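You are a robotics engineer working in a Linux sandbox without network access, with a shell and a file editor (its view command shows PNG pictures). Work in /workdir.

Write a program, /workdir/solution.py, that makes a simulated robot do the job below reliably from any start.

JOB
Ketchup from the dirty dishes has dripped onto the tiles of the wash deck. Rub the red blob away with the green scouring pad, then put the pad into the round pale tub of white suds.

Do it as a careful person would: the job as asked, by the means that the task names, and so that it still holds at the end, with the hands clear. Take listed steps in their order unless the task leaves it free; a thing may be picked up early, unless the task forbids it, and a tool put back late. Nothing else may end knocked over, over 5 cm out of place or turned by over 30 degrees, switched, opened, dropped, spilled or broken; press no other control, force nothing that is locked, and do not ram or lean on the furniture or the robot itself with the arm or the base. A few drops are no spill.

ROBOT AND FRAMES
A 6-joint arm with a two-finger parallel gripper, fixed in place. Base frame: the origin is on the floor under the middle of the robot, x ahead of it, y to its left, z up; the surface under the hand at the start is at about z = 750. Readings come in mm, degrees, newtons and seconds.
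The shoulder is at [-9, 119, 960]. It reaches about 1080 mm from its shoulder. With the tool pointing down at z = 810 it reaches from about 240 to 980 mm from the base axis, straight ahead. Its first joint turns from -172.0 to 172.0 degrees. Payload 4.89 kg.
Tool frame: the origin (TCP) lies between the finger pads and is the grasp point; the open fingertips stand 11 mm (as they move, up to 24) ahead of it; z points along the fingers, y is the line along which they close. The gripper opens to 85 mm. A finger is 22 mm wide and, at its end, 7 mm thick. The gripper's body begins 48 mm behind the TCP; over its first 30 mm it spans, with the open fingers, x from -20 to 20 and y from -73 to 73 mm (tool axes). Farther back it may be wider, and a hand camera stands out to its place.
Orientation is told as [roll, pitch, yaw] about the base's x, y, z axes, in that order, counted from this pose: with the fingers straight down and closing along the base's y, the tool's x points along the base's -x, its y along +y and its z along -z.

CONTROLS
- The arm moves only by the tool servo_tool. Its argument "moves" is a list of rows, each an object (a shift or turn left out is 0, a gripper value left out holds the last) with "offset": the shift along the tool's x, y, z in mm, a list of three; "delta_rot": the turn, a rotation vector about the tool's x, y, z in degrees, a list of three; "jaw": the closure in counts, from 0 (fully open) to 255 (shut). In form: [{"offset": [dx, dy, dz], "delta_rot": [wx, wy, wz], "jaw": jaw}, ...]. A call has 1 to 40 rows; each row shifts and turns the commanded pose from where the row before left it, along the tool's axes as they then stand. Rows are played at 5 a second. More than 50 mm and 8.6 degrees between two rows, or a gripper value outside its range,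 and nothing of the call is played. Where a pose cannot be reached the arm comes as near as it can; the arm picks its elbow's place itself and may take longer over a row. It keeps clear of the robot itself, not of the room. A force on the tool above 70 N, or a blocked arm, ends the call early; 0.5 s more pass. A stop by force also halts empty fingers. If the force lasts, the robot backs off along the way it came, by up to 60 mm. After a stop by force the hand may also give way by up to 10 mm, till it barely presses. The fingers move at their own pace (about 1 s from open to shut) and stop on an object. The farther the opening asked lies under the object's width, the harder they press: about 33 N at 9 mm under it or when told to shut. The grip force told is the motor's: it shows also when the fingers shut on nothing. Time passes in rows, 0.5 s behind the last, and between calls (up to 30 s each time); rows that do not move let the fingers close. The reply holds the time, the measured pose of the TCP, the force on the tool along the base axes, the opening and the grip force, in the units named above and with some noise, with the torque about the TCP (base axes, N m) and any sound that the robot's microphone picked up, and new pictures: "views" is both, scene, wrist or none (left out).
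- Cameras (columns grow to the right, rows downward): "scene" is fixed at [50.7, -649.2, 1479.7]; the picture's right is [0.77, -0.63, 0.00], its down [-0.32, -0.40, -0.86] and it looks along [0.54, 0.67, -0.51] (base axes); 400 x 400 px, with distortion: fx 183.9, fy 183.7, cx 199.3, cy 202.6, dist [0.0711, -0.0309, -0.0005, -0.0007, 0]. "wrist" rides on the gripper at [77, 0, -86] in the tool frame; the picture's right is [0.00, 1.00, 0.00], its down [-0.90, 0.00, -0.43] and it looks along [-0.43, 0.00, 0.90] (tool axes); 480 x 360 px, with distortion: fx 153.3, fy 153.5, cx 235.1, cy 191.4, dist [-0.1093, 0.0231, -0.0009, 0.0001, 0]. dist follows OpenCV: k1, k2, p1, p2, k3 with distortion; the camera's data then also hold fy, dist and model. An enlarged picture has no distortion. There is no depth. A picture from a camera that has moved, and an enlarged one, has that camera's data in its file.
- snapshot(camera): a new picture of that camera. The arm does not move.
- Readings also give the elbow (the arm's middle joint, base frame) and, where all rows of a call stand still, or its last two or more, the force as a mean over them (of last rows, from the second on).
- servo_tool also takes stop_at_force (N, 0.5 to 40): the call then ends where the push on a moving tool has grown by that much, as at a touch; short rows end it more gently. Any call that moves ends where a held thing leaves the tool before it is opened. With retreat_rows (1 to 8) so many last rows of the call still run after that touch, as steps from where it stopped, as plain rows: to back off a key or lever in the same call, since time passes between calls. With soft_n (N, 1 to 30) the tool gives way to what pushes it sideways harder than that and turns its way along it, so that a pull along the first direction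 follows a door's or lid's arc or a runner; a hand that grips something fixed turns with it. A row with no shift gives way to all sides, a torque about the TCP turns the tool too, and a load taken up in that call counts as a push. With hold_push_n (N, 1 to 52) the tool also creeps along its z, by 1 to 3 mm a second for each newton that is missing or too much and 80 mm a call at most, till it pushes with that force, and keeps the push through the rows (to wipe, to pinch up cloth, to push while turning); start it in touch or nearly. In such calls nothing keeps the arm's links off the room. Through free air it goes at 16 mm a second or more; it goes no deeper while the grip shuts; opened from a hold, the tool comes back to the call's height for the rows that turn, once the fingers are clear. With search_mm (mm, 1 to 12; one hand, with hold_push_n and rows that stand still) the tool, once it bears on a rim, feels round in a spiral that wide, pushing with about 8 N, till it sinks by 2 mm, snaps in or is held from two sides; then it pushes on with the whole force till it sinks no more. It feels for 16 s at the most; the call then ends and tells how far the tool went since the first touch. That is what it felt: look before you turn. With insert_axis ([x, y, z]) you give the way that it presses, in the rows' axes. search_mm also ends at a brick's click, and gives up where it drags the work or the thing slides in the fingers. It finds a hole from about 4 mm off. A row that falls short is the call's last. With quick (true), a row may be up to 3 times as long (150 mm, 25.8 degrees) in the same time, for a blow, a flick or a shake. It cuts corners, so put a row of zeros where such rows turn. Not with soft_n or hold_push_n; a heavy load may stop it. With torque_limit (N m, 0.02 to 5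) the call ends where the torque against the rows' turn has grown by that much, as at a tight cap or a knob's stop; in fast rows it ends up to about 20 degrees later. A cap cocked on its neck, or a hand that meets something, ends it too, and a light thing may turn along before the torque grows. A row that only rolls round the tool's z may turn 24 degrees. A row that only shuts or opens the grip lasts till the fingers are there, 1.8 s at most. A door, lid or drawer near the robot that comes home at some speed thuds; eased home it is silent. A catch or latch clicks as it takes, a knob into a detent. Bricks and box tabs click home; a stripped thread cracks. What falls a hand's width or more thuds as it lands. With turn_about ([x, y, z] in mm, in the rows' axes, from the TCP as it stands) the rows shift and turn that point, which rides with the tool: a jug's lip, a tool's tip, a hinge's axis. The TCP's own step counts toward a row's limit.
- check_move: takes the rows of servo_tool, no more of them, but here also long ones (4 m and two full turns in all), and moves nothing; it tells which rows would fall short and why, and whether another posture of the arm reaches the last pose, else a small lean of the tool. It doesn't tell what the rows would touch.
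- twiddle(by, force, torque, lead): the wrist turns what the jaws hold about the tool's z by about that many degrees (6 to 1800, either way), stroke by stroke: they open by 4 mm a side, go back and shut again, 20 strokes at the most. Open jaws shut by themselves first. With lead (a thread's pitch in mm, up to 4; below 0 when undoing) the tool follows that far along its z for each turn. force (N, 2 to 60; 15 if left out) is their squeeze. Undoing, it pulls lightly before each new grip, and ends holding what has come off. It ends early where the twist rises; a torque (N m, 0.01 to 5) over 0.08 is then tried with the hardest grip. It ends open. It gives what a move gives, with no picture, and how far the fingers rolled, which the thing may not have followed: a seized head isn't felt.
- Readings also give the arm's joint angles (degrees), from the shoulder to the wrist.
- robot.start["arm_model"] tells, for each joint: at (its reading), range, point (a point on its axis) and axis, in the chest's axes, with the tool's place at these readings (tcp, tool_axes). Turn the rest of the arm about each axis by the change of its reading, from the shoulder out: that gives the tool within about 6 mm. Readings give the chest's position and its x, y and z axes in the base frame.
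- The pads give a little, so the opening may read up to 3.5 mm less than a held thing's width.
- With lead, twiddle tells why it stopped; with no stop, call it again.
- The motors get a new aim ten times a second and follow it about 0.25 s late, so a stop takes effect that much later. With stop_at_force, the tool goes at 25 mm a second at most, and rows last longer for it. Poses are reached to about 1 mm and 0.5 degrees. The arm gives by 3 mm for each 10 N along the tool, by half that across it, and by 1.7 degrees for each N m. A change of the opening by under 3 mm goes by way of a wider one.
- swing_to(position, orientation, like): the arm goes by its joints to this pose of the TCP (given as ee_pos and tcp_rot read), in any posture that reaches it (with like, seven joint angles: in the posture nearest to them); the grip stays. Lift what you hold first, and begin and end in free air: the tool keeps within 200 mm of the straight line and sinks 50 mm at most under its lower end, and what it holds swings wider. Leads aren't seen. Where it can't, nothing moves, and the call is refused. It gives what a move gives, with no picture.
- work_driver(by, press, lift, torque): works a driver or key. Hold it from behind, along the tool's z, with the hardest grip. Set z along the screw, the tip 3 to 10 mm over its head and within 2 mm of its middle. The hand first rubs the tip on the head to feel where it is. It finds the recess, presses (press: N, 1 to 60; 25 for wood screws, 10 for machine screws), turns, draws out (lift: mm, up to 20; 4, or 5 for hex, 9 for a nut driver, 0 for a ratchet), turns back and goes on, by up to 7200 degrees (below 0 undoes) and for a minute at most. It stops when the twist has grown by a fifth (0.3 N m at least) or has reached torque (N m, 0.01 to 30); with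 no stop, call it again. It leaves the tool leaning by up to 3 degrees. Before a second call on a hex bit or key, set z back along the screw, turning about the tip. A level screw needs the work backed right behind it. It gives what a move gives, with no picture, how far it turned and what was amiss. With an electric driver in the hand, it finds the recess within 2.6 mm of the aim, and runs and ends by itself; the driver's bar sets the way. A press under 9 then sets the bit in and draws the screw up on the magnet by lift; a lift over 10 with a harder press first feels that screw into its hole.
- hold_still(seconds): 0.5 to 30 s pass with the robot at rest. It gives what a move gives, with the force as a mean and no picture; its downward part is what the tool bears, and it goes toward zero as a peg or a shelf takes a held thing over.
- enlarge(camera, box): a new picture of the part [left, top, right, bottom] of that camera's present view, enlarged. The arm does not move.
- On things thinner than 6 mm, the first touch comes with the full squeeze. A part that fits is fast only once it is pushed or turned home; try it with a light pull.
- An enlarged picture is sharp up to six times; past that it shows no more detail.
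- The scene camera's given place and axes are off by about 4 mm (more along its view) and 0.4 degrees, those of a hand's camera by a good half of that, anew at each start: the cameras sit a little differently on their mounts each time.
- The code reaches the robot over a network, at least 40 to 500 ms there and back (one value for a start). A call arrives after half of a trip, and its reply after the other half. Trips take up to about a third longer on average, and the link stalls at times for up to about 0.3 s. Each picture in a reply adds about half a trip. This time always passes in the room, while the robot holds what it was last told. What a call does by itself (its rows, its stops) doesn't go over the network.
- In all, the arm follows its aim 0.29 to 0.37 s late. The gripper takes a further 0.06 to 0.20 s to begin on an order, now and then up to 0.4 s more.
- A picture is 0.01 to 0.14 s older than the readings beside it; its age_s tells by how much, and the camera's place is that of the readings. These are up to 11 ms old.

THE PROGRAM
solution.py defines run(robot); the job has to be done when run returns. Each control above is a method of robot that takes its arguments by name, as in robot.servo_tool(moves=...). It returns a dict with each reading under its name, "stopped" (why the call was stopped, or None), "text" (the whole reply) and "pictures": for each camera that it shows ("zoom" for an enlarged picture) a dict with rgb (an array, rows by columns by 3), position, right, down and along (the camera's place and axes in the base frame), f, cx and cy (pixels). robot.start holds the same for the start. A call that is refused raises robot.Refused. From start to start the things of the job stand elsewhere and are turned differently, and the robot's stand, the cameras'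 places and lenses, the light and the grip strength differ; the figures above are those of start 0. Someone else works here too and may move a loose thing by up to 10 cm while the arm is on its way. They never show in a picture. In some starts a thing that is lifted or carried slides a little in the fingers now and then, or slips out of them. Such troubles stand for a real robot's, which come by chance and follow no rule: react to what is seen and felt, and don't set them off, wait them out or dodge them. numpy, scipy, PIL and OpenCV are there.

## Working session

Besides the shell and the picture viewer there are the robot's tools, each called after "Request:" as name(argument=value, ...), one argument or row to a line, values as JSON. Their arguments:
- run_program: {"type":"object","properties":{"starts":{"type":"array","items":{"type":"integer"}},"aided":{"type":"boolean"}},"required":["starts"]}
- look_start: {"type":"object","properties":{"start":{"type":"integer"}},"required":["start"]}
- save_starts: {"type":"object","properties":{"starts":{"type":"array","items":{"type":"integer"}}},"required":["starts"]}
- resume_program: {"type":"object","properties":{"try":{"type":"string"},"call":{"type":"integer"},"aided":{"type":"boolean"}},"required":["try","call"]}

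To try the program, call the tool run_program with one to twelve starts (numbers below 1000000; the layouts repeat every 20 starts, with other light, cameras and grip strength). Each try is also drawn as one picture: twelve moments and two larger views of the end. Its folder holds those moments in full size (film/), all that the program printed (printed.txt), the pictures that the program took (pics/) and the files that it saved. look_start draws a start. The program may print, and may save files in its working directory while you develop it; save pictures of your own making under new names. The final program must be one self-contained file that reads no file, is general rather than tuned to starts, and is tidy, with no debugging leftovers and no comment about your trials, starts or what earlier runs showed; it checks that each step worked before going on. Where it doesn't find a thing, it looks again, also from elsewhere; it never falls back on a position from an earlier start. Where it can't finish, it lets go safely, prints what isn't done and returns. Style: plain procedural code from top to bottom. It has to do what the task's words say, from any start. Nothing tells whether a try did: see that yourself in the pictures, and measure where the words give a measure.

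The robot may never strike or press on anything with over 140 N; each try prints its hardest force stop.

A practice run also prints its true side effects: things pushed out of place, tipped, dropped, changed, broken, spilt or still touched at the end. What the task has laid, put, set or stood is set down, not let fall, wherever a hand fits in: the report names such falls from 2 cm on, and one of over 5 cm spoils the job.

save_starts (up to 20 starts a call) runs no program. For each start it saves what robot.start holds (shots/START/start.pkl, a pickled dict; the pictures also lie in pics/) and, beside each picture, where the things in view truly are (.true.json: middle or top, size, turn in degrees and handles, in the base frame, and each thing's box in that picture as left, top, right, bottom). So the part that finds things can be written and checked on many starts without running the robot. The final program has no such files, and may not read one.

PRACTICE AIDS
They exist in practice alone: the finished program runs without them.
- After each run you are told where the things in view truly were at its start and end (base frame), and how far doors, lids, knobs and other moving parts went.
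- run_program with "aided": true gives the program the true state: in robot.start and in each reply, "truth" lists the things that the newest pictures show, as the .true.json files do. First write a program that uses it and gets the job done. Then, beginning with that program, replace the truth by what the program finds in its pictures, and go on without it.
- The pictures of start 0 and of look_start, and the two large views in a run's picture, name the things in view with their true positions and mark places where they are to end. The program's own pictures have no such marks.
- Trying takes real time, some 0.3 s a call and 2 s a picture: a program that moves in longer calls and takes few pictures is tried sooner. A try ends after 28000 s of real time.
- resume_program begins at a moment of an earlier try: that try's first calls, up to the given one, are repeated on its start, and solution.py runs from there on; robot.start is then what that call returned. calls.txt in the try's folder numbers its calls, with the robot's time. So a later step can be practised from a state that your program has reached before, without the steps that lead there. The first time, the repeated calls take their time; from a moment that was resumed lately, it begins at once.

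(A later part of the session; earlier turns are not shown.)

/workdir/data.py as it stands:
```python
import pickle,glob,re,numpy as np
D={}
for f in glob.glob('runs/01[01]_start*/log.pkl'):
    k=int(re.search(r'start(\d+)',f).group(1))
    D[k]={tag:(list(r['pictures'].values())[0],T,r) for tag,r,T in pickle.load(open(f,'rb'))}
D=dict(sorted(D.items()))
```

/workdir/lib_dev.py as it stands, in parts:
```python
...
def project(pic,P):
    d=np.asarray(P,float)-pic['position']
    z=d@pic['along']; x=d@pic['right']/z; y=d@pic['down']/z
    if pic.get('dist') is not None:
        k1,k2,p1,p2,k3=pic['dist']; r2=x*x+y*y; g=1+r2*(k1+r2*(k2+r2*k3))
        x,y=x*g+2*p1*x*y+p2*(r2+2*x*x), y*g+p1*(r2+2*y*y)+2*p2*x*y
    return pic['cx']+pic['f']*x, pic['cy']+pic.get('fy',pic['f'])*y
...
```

View /workdir/v/m.png

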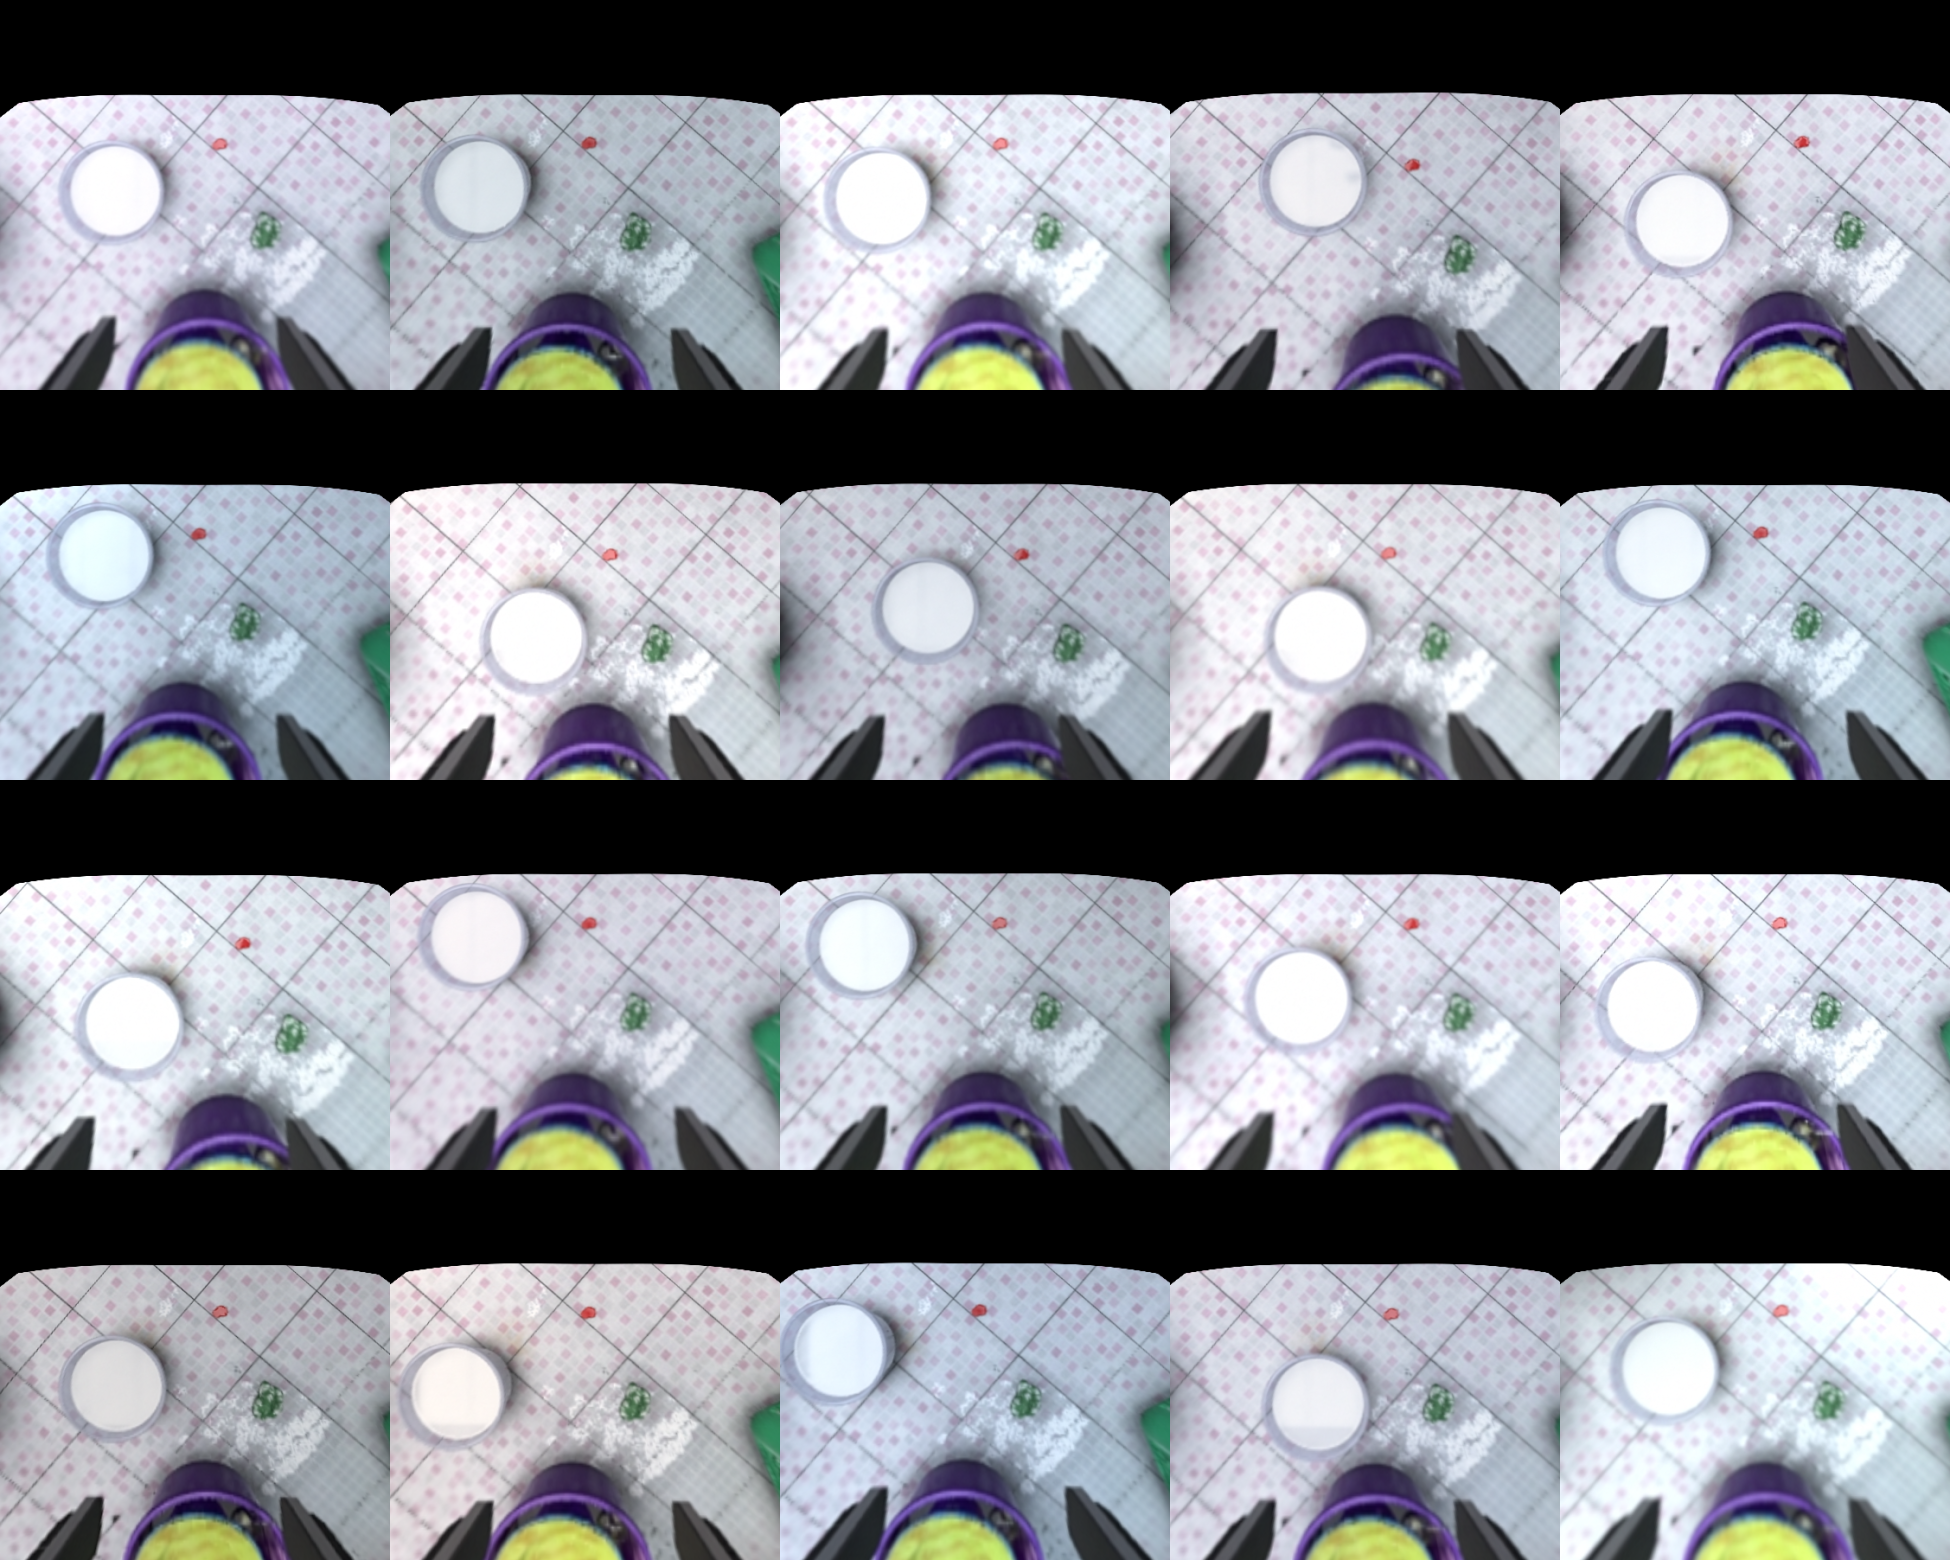

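View /workdir/v/m2.png

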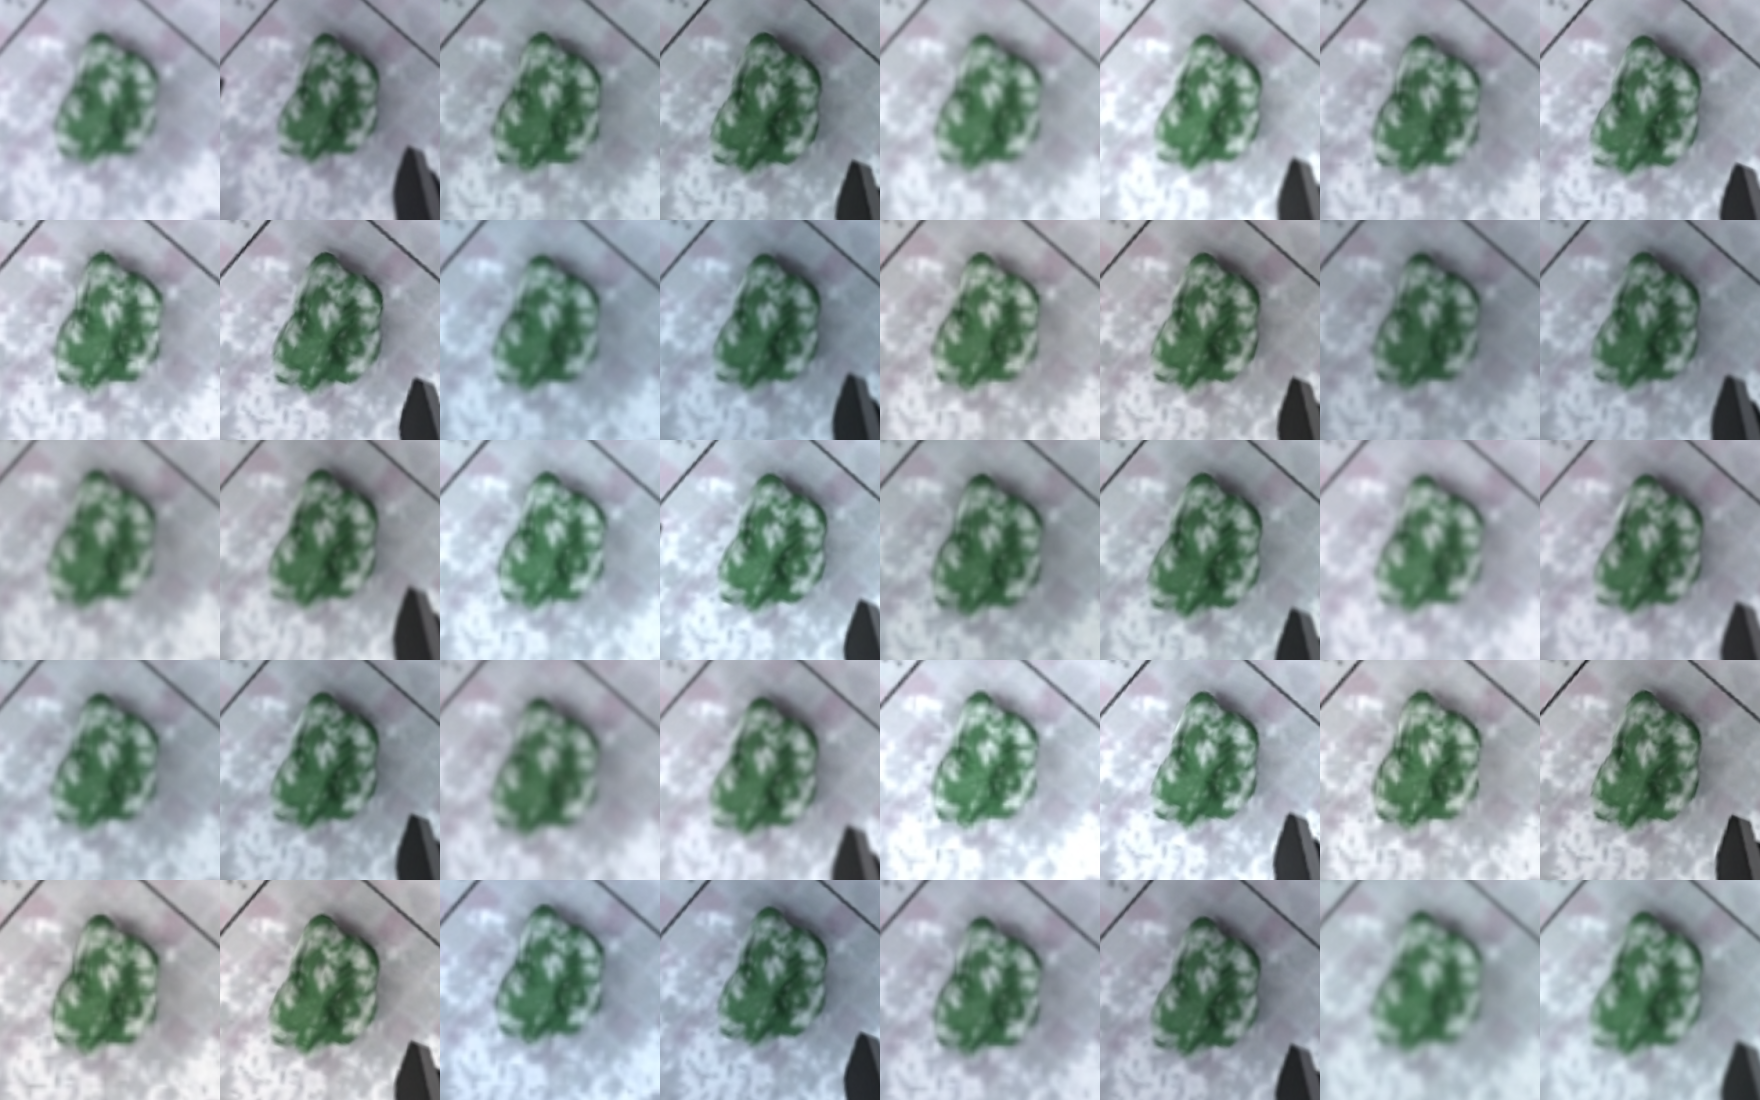

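```bash
cd /workdir; cat > part_see.py <<'EOF'
"""Rub the ketchup off the wash deck with the scouring pad, then put the pad into the tub of suds.

The pad is soft. It is gripped deep and firmly whenever it is lifted, and by its shoulders, flat on
the tiles, while it rubs. Lengths are in mm, angles in degrees, forces in N, places in the base frame.
"""
import cv2
import numpy as np
from scipy.spatial.transform import Rotation

NOMINAL_DECK_Z = 750.0
PAD_MID_HEIGHT = 12.0
TUB_RADIUS = 103.0
TUB_HEIGHT = 75.0
SUDS_HEIGHT = 54.0
SUDS_RADII = (84.0, 88.0, 92.0)


# ---------------------------------------------------------------- seeing

def project(pic, points):
    """Column, row and visibility of base-frame points in a picture."""
    ray = np.asarray(points, float) - pic["position"]
    depth = np.maximum(ray @ pic["along"], 1e-3)
    x, y = ray @ pic["right"] / depth, ray @ pic["down"] / depth
    r2 = x * x + y * y
    if pic.get("dist") is not None:
        k1, k2, p1, p2, k3 = pic["dist"]
        gain = 1 + r2 * (k1 + r2 * (k2 + r2 * k3))
        x, y = (x * gain + 2 * p1 * x * y + p2 * (r2 + 2 * x * x),
                y * gain + p1 * (r2 + 2 * y * y) + 2 * p2 * x * y)
    col, row = pic["cx"] + pic["f"] * x, pic["cy"] + pic.get("fy", pic["f"]) * y
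    rows, cols = np.shape(pic["rgb"])[:2]
    return col, row, (r2 < 4) & (col >= 0) & (col <= cols - 1) & (row >= 0) & (row <= rows - 1)


def top_view(pic, centre, half, z, step):
    """The plane at height z as seen from above.

    Returns the log colour of each cell relative to the pale tiles, its xy, and whether it is in view.
    """
    ticks = np.arange(-half, half + step / 2, step)
    xy = np.dstack(np.meshgrid(centre[0] + ticks, centre[1] + ticks, indexing="ij"))
    col, row, seen = project(pic, np.dstack([xy, np.full(xy.shape[:2], z)]))
    rgb = np.log(np.asarray(pic["rgb"], np.float32) + 12)
    light = rgb.mean(axis=2)
    pale = (light >= np.percentile(light, 50)) & (light <= np.percentile(light, 85))
    rgb -= np.median(rgb[pale], axis=0)
    view = cv2.remap(rgb, np.where(seen, col, -9).astype(np.float32),
                     np.where(seen, row, -9).astype(np.float32), cv2.INTER_LINEAR)
    return view, xy, seen


def greenness(view):
    return view[..., 1] - np.maximum(view[..., 0], view[..., 2])


def redness(view):
    """High on ketchup; low on the pink of the tiles, which holds as much blue as red."""
    return view[..., 0] - np.maximum(view[..., 1], view[..., 2])


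def paleness(view):
    return (view.mean(axis=2) > -0.7) & (np.ptp(view, axis=2) < 0.25)


def disc(radius):
    size = 2 * max(1, round(radius)) + 1
    return cv2.getStructuringElement(cv2.MORPH_ELLIPSE, (size, size))


def patches(mask, gap):
    """The connected parts of a mask, with gaps of about twice `gap` cells closed."""
    closed = cv2.morphologyEx(mask.astype(np.uint8), cv2.MORPH_CLOSE, disc(gap))
    count, labels = cv2.connectedComponents(closed)
    return [labels == k for k in range(1, count)]


def lies_on_tiles(patch, view, seen, step):
    """Whether a patch is wholly in view and has mostly pale ground round it."""
    inner = cv2.dilate(patch.astype(np.uint8), disc(5 / step)) > 0
    outer = cv2.dilate(patch.astype(np.uint8), disc(16 / step)) > 0
    if not seen[inner].all() or inner[[0, -1]].any() or inner[:, [0, -1]].any():
        return False
    return paleness(view)[outer & ~inner & seen].mean() > 0.55


def find_blob(pic, deck, centre, half):
    """Middle of the largest red blob on the tiles, or None."""
    step = 2.0
    view, xy, seen = top_view(pic, centre, half, deck + 1, step)
    red = redness(view)
    blobs = [patch for patch in patches(seen & (red > 0.13), 2)
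             if 150 < patch.sum() * step ** 2 < 5000 and red[patch].max() > 0.3
             and lies_on_tiles(patch, view, seen, step)]
    return xy[max(blobs, key=np.sum)].mean(axis=0) if blobs else None


def find_pad(pic, deck, centre, half):
    """Middle and outline of the pad where it lies on the deck, or None."""
    step = 1.0 if half < 200 else 2.5
    view, xy, seen = top_view(pic, centre, half, deck + PAD_MID_HEIGHT, step)
    green = greenness(view)
    found = []
    for patch in patches(seen & (green > 0.07) & (view[..., 1] > -1.5), 4 / step):
        if not 1000 < patch.sum() * step ** 2 < 7000:
            continue
        blue_over_red = np.median(view[patch, 2] - view[patch, 0])
        if np.percentile(green[patch], 80) < 0.14 or abs(blue_over_red) > 0.25:
            continue
        outline = cv2.convexHull(xy[patch].astype(np.float32))[:, 0]
        if max(cv2.minAreaRect(outline)[1]) < 120 and lies_on_tiles(patch, view, seen, step):
            moments = cv2.moments(outline)
            middle = np.array([moments["m10"], moments["m01"]]) / moments["m00"]
            long_way = np.degrees(np.arctan2(2 * moments["mu11"], moments["mu20"] - moments["mu02"])) / 2
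            found.append({"xy": middle, "yaw": long_way, "outline": outline, "area": moments["m00"]})
    return min(found, key=lambda pad: np.linalg.norm(pad["xy"] - centre), default=None)


def find_tub(pic, deck, centre, half):
    """Middle of the tub, or None: a white disc that is brighter than the pale wall all round it."""
    step = 2.5
    view, xy, seen = top_view(pic, centre, half + TUB_RADIUS, deck + SUDS_HEIGHT, step)
    usable = cv2.erode((seen & paleness(view)).astype(np.uint8), disc(2)).astype(np.float32)
    light = cv2.GaussianBlur(view[..., :2].mean(axis=2), (0, 0), 1.0)
    slope = np.array(np.gradient(light)) / step
    slope *= usable / np.maximum(np.hypot(*slope), 0.006)
    ticks = np.arange(-40, 41) * step
    offset = np.array(np.meshgrid(ticks, ticks, indexing="ij"))
    distance = np.maximum(np.hypot(*offset), 1e-6)

    def total(image, kernel):
        return cv2.filter2D(image.astype(np.float32), -1, kernel.astype(np.float32),
                            borderType=cv2.BORDER_CONSTANT)

    inside = (distance < 75) / np.sum(distance < 75)
    plain = total(usable, inside) > 0.4
    score = np.zeros(light.shape)
    for radius in SUDS_RADII:
        ring = np.exp(-0.5 * ((distance - radius) / 2.0) ** 2)
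        ring /= ring.sum()
        inward = -sum(total(slope[k], ring * offset[k] / distance) for k in (0, 1))
        score = np.maximum(score, plain * inward / np.maximum(total(usable, ring), 0.55))
    best = np.unravel_index(score.argmax(), score.shape)
    find_tub.score = score[best]; find_tub.second = score[np.linalg.norm(xy-xy[best],axis=2)>30].max()
    return xy[best] if score[best] > 0.6 else None


def green_area(pic, centre, radius, z):
    """Area (mm2) of pad green within a circle at height z."""
    view, xy, seen = top_view(pic, centre, radius, z, 1.0)
    within = np.linalg.norm(xy - centre, axis=2) < radius
    return np.sum(seen & within & (greenness(view) > 0.1) & (view[..., 1] > -1.6))
EOF
cat > t1.py <<'EOF'
from data import *; from part_see import *
import time
for k,d in D.items():
    T=d['survey'][1]; pc=np.array(T['scouring pad']['centre'][:2]); tc=np.array(T['soap tub']['centre'][:2])
    s=f'{k:2d} '
    t0=time.time()
    b=find_blob(d['survey'][0],750,[750,0],550); b2=find_blob(d['blob'][0],750,b,120)
    s+=f'blob {(b-b2).round(0)} '
    for tag,c,h in (('survey',[750,0],550),('padfar',pc,180),('pad',pc,180)):
        p=find_pad(d[tag][0],750,c,h)
        s+='| None' if p is None else f"| {(p['xy']-pc).round(1)} {p['yaw']:.0f} {p['area']:.0f}"
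    for tag,c,h in (('survey',[750,0],550),('tub',tc,150),('blob',tc,150),('pad',tc,150)):
        t=find_tub(d[tag][0],750,c,h)
        s+=f"| {None if t is None else (t-tc).round(0)} {find_tub.score:.2f}/{find_tub.second:.2f}"
    print(s,round(time.time()-t0,1))
EOF
python3 t1.py
```

```text
 3 blob [ 2. -1.] | [-3.6 -6.1] -14 3834| [-4.2 -1.5] -17 3878| [-4.1  0.1] -19 3804| [0. 4.] 1.00/0.66| [-0.  2.] 0.97/0.52| [-0. 10.] 0.97/0.56| None 0.39/0.28 2.2
 4 blob [1. 1.] | [-0.7 -0.9] -14 4225| [-1.2 -0.9] -17 4454| [-0.8 -1.3] -20 4518| [-1.  1.] 0.98/0.66| [ 2. -0.] 0.98/0.51| [  2. -10.] 0.97/0.60| None 0.27/0.27 2.1
 5 blob [ 1. -1.] | [-1.4 -1.9] -14 4025| [-1.6 -0.2] -17 4186| [-1.4  0.2] -19 4206| [2. 2.] 0.97/0.68| [2. 2.] 0.97/0.53| [ 4. -3.] 0.91/0.56| None 0.26/0.21 2.5
 6 blob [0. 0.] | [ 0.2 -1.3] -11 4256| [ 0.3 -1.2] -17 4428| [ 0.9 -1.5] -20 4437| [ 2. -2.] 0.98/0.70| [ 4. -0.] 0.98/0.55| [ 4. -6.] 0.98/0.55| None 0.53/0.51 2.5
 7 blob [-0. -1.] | [-3.8 -2.5] -13 4222| [-1.8 -0.3] -17 4424| [-1.1  0. ] -20 4481| [-2. -2.] 0.99/0.67| [ 2. -0.] 0.98/0.54| [ 10. -10.] 0.95/0.62| None 0.21/0.16 2.5
 8 blob [ 1. -0.] | [-0.5 -2.4] -16 3953| [-1.1 -1.4] -16 4192| [-1.5 -0.8] -19 4279| [2. 2.] 0.99/0.65| [2. 2.] 0.97/0.52| [ 2. -0.] 0.99/0.58| None 0.43/0.43 2.0
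 9 blob [ 0. -0.] | [-2.3 -2.8] -10 4125| [-1.8 -1.4] -17 4314| [-1.6 -1.4] -20 4362| [ 0. -1.] 0.99/0.67| [ 2. -0.] 0.95/0.48| [-206.   10.] 0.64/0.49| None 0.55/0.47 1.9
10 blob [ 0. -1.] | [-3.4 -3.9] -9 4150| [-2.1 -1.4] -17 4233| [-2.4 -1.2] -20 4292| [ 0. -1.] 0.99/0.71| [ 2. -0.] 0.95/0.47| [-0. -8.] 0.98/0.69| None 0.37/0.24 2.2
11 blob [-1. -1.] | [-5.6 -6.1] -14 3878| [-3.6 -4.4] -17 4312| [-3.6 -3. ] -20 4334| [-4. -4.] 1.00/0.72| [-0. -3.] 0.97/0.49| [-210.   -6.] 0.61/0.48| None 0.45/0.42 2.5
12 blob [1. 1.] | [-2.   1.9] -13 4094| [-2.3  2.3] -18 4336| [-1.   2.8] -20 4373| [-2.  4.] 0.99/0.63| [2. 4.] 0.96/0.54| [2. 2.] 0.98/0.50| None 0.44/0.39 2.5
13 blob [-2.  2.] | [-1.4  1.7] -12 4428| [ 0.5 -0.8] -17 4606| [ 0.9 -1.8] -20 4766| [-0. -4.] 0.99/0.68| [ 4. -0.] 0.92/0.52| [ 10. -23.] 0.98/0.60| None 0.24/0.22 1.9
14 blob [ 0. -1.] | [-0.2 -1. ] -13 3938| [-0.5  0.5] -17 4296| [-0.1  0.4] -20 4380| [ 0. -0.] 0.99/0.67| [ 2. -0.] 0.97/0.52| [ 4. -6.] 0.99/0.51| None 0.41/0.39 1.9
15 blob [ 1. -1.] | [-2.2 -5.1] -12 4084| [-2.  -2.2] -17 4222| [-2.3 -2. ] -20 4310| [-1. -4.] 0.99/0.67| [ 2. -0.] 0.97/0.49| [ 7. -6.] 0.95/0.50| None 0.44/0.41 1.6
16 blob [-1. -1.] | [ 0.6 -3.7] -14 4147| [ 1.3 -2.3] -16 4289| [ 1.3 -2.4] -20 4315| [ 2. -0.] 0.99/0.75| [ 4. -3.] 0.98/0.52| [  7. -13.] 0.98/0.59| None 0.30/0.23 2.0
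17 blob [ 1. -0.] | [-2.8 -4.8] -15 4097| [-3.  -2.3] -18 4234| [-2.9 -1.8] -20 4216| [ 0. -2.] 0.97/0.66| [ 2. -0.] 0.97/0.56| [ 4. -6.] 0.89/0.62| None 0.21/0.16 2.2
18 blob [-1.  0.] | [-4.5 -1.4] -13 4278| [-2.9 -1. ] -17 4414| [-2.7 -1.1] -20 4418| [-2.  0.] 0.98/0.69| [-0. -0.] 0.97/0.49| [  2. -10.] 0.95/0.59| None 0.34/0.21 1.9
19 blob [-1. -0.] | [-1.9 -2.8] -13 4091| [-0.1 -2.1] -17 4398| [-0.1 -2.4] -19 4464| [-0. -4.] 0.98/0.63| [ 2. -3.] 0.97/0.55| [ 12. -10.] 0.93/0.61| None 0.16/0.14 2.0
20 blob [ 0. -1.] | [-8.1 -0.4] -15 4066| [-6.5  0.9] -16 4330| [-5.1  2.8] -20 4412| [-4. -2.] 0.99/0.65| [-3.  2.] 0.98/0.55| [  2. -16.] 0.92/0.57| None 0.23/0.20 1.7
21 blob [1. 1.] | [2.1 0.7] -12 4162| [ 1.2 -0.7] -17 4372| [ 1.6 -1.4] -19 4452| [3. 1.] 0.99/0.69| [ 4. -0.] 0.98/0.49| None 0.55/0.48| None 0.46/0.46 1.9
22 blob [-3.  1.] | [-3.8  1.6] -12 4000| [-1.8 -0.9] -17 4516| [-0.3 -1. ] -19 4674| [-4. -0.] 1.00/0.62| [ 2. -0.] 0.94/0.56| [  4. -20.] 0.90/0.52| None 0.29/0.26 1.9
```

```bash
cd /workdir && ls && cat part_see.py && cat lib_dev.py && cat data.py && cat t1.py
```

```text
data.py
head_dev.py
lib_dev.py
mont.py
part_see.py
pics
runs
shots
solution.py
start0
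t1.py
v
"""Rub the ketchup off the wash deck with the scouring pad, then put the pad into the tub of suds.

The pad is soft. It is gripped deep and firmly whenever it is lifted, and by its shoulders, flat on
the tiles, while it rubs. Lengths are in mm, angles in degrees, forces in N, places in the base frame.
"""
import cv2
import numpy as np
from scipy.spatial.transform import Rotation

NOMINAL_DECK_Z = 750.0
PAD_MID_HEIGHT = 12.0
TUB_RADIUS = 103.0
TUB_HEIGHT = 75.0
SUDS_HEIGHT = 54.0
SUDS_RADII = (84.0, 88.0, 92.0)


# ---------------------------------------------------------------- seeing

def project(pic, points):
    """Column, row and visibility of base-frame points in a picture."""
    ray = np.asarray(points, float) - pic["position"]
    depth = np.maximum(ray @ pic["along"], 1e-3)
    x, y = ray @ pic["right"] / depth, ray @ pic["down"] / depth
    r2 = x * x + y * y
    if pic.get("dist") is not None:
        k1, k2, p1, p2, k3 = pic["dist"]
        gain = 1 + r2 * (k1 + r2 * (k2 + r2 * k3))
        x, y = (x * gain + 2 * p1 * x * y + p2 * (r2 + 2 * x * x),
                y * gain + p1 * (r2 + 2 * y * y) + 2 * p2 * x * y)
    col, row = pic["cx"] + pic["f"] * x, pic["cy"] + pic.get("fy", pic["f"]) * y
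    rows, cols = np.shape(pic["rgb"])[:2]
    return col, row, (r2 < 4) & (col >= 0) & (col <= cols - 1) & (row >= 0) & (row <= rows - 1)


def top_view(pic, centre, half, z, step):
    """The plane at height z as seen from above.

    Returns the log colour of each cell relative to the pale tiles, its xy, and whether it is in view.
    """
    ticks = np.arange(-half, half + step / 2, step)
    xy = np.dstack(np.meshgrid(centre[0] + ticks, centre[1] + ticks, indexing="ij"))
    col, row, seen = project(pic, np.dstack([xy, np.full(xy.shape[:2], z)]))
    rgb = np.log(np.asarray(pic["rgb"], np.float32) + 12)
    light = rgb.mean(axis=2)
    pale = (light >= np.percentile(light, 50)) & (light <= np.percentile(light, 85))
    rgb -= np.median(rgb[pale], axis=0)
    view = cv2.remap(rgb, np.where(seen, col, -9).astype(np.float32),
                     np.where(seen, row, -9).astype(np.float32), cv2.INTER_LINEAR)
    return view, xy, seen


def greenness(view):
    return view[..., 1] - np.maximum(view[..., 0], view[..., 2])


def redness(view):
    """High on ketchup; low on the pink of the tiles, which holds as much blue as red."""
    return view[..., 0] - np.maximum(view[..., 1], view[..., 2])


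def paleness(view):
    return (view.mean(axis=2) > -0.7) & (np.ptp(view, axis=2) < 0.25)


def disc(radius):
    size = 2 * max(1, round(radius)) + 1
    return cv2.getStructuringElement(cv2.MORPH_ELLIPSE, (size, size))


def patches(mask, gap):
    """The connected parts of a mask, with gaps of about twice `gap` cells closed."""
    closed = cv2.morphologyEx(mask.astype(np.uint8), cv2.MORPH_CLOSE, disc(gap))
    count, labels = cv2.connectedComponents(closed)
    return [labels == k for k in range(1, count)]


def lies_on_tiles(patch, view, seen, step):
    """Whether a patch is wholly in view and has mostly pale ground round it."""
    inner = cv2.dilate(patch.astype(np.uint8), disc(5 / step)) > 0
    outer = cv2.dilate(patch.astype(np.uint8), disc(16 / step)) > 0
    if not seen[inner].all() or inner[[0, -1]].any() or inner[:, [0, -1]].any():
        return False
    return paleness(view)[outer & ~inner & seen].mean() > 0.55


def find_blob(pic, deck, centre, half):
    """Middle of the largest red blob on the tiles, or None."""
    step = 2.0
    view, xy, seen = top_view(pic, centre, half, deck + 1, step)
    red = redness(view)
    blobs = [patch for patch in patches(seen & (red > 0.13), 2)
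             if 150 < patch.sum() * step ** 2 < 5000 and red[patch].max() > 0.3
             and lies_on_tiles(patch, view, seen, step)]
    return xy[max(blobs, key=np.sum)].mean(axis=0) if blobs else None


def find_pad(pic, deck, centre, half):
    """Middle and outline of the pad where it lies on the deck, or None."""
    step = 1.0 if half < 200 else 2.5
    view, xy, seen = top_view(pic, centre, half, deck + PAD_MID_HEIGHT, step)
    green = greenness(view)
    found = []
    for patch in patches(seen & (green > 0.07) & (view[..., 1] > -1.5), 4 / step):
        if not 1000 < patch.sum() * step ** 2 < 7000:
            continue
        blue_over_red = np.median(view[patch, 2] - view[patch, 0])
        if np.percentile(green[patch], 80) < 0.14 or abs(blue_over_red) > 0.25:
            continue
        outline = cv2.convexHull(xy[patch].astype(np.float32))[:, 0]
        if max(cv2.minAreaRect(outline)[1]) < 120 and lies_on_tiles(patch, view, seen, step):
            moments = cv2.moments(outline)
            middle = np.array([moments["m10"], moments["m01"]]) / moments["m00"]
            long_way = np.degrees(np.arctan2(2 * moments["mu11"], moments["mu20"] - moments["mu02"])) / 2
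            found.append({"xy": middle, "yaw": long_way, "outline": outline, "area": moments["m00"]})
    return min(found, key=lambda pad: np.linalg.norm(pad["xy"] - centre), default=None)


def find_tub(pic, deck, centre, half):
    """Middle of the tub, or None: a white disc that is brighter than the pale wall all round it."""
    step = 2.5
    view, xy, seen = top_view(pic, centre, half + TUB_RADIUS, deck + SUDS_HEIGHT, step)
    usable = cv2.erode((seen & paleness(view)).astype(np.uint8), disc(2)).astype(np.float32)
    light = cv2.GaussianBlur(view[..., :2].mean(axis=2), (0, 0), 1.0)
    slope = np.array(np.gradient(light)) / step
    slope *= usable / np.maximum(np.hypot(*slope), 0.006)
    ticks = np.arange(-40, 41) * step
    offset = np.array(np.meshgrid(ticks, ticks, indexing="ij"))
    distance = np.maximum(np.hypot(*offset), 1e-6)

    def total(image, kernel):
        return cv2.filter2D(image.astype(np.float32), -1, kernel.astype(np.float32),
                            borderType=cv2.BORDER_CONSTANT)

    inside = (distance < 75) / np.sum(distance < 75)
    plain = total(usable, inside) > 0.4
    score = np.zeros(light.shape)
    for radius in SUDS_RADII:
        ring = np.exp(-0.5 * ((distance - radius) / 2.0) ** 2)
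        ring /= ring.sum()
        inward = -sum(total(slope[k], ring * offset[k] / distance) for k in (0, 1))
        score = np.maximum(score, plain * inward / np.maximum(total(usable, ring), 0.55))
    best = np.unravel_index(score.argmax(), score.shape)
    find_tub.score = score[best]; find_tub.second = score[np.linalg.norm(xy-xy[best],axis=2)>30].max()
    return xy[best] if score[best] > 0.6 else None


def green_area(pic, centre, radius, z):
    """Area (mm2) of pad green within a circle at height z."""
    view, xy, seen = top_view(pic, centre, radius, z, 1.0)
    within = np.linalg.norm(xy - centre, axis=2) < radius
    return np.sum(seen & within & (greenness(view) > 0.1) & (view[..., 1] > -1.6))
import numpy as np, cv2, pickle
from scipy.spatial.transform import Rotation as Rot
R0=np.diag([-1.,1.,-1.])
def pose(r):
    return np.array(r['ee_pos'],float), Rot.from_euler('xyz',r['tcp_rot'],degrees=True).as_matrix()@R0
def ori(yaw=0,lean=0,lean_dir=0):
    ax=np.array([np.sin(np.radians(lean_dir)),-np.cos(np.radians(lean_dir)),0])
    return Rot.from_rotvec(ax*np.radians(lean)).as_matrix()@Rot.from_euler('z',yaw,degrees=True).as_matrix()@R0
def rows_to(p,R,p1,R1,step=40,turn=7,jaw=None):
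    rv=Rot.from_matrix(R.T@R1).as_rotvec()
    n=max(1,int(np.ceil(max(np.linalg.norm(p1-p)/step,np.degrees(np.linalg.norm(rv))/turn))))
    out=[]
    for i in range(n):
        Ri=R@Rot.from_rotvec(rv*i/n).as_matrix()
        row={'offset':(Ri.T@(p1-p)/n).tolist(),'delta_rot':np.degrees(rv/n).tolist()}
        if jaw is not None: row['jaw']=jaw
        out.append(row)
    return out
def project(pic,P):
    d=np.asarray(P,float)-pic['position']
    z=d@pic['along']; x=d@pic['right']/z; y=d@pic['down']/z
    if pic.get('dist') is not None:
        k1,k2,p1,p2,k3=pic['dist']; r2=x*x+y*y; g=1+r2*(k1+r2*(k2+r2*k3))
        x,y=x*g+2*p1*x*y+p2*(r2+2*x*x), y*g+p1*(r2+2*y*y)+2*p2*x*y
    return pic['cx']+pic['f']*x, pic['cy']+pic.get('fy',pic['f'])*y
def topview(pic,c,half,z,res=1.):
    g=np.arange(-half,half+.01,res)
    X,Y=np.meshgrid(c[0]+g,c[1]+g,indexing='ij')
    u,v=project(pic,np.dstack([X,Y,np.full_like(X,z)]))
    return cv2.remap(np.asarray(pic['rgb'],np.uint8),u.astype('f4'),v.astype('f4'),cv2.INTER_LINEAR),X,Y
import pickle,glob,re,numpy as np
D={}
for f in glob.glob('runs/01[01]_start*/log.pkl'):
    k=int(re.search(r'start(\d+)',f).group(1))
    D[k]={tag:(list(r['pictures'].values())[0],T,r) for tag,r,T in pickle.load(open(f,'rb'))}
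D=dict(sorted(D.items()))
from data import *; from part_see import *
import time
for k,d in D.items():
    T=d['survey'][1]; pc=np.array(T['scouring pad']['centre'][:2]); tc=np.array(T['soap tub']['centre'][:2])
    s=f'{k:2d} '
    t0=time.time()
    b=find_blob(d['survey'][0],750,[750,0],550); b2=find_blob(d['blob'][0],750,b,120)
    s+=f'blob {(b-b2).round(0)} '
    for tag,c,h in (('survey',[750,0],550),('padfar',pc,180),('pad',pc,180)):
        p=find_pad(d[tag][0],750,c,h)
        s+='| None' if p is None else f"| {(p['xy']-pc).round(1)} {p['yaw']:.0f} {p['area']:.0f}"
    for tag,c,h in (('survey',[750,0],550),('tub',tc,150),('blob',tc,150),('pad',tc,150)):
        t=find_tub(d[tag][0],750,c,h)
        s+=f"| {None if t is None else (t-tc).round(0)} {find_tub.score:.2f}/{find_tub.second:.2f}"
    print(s,round(time.time()-t0,1))
```

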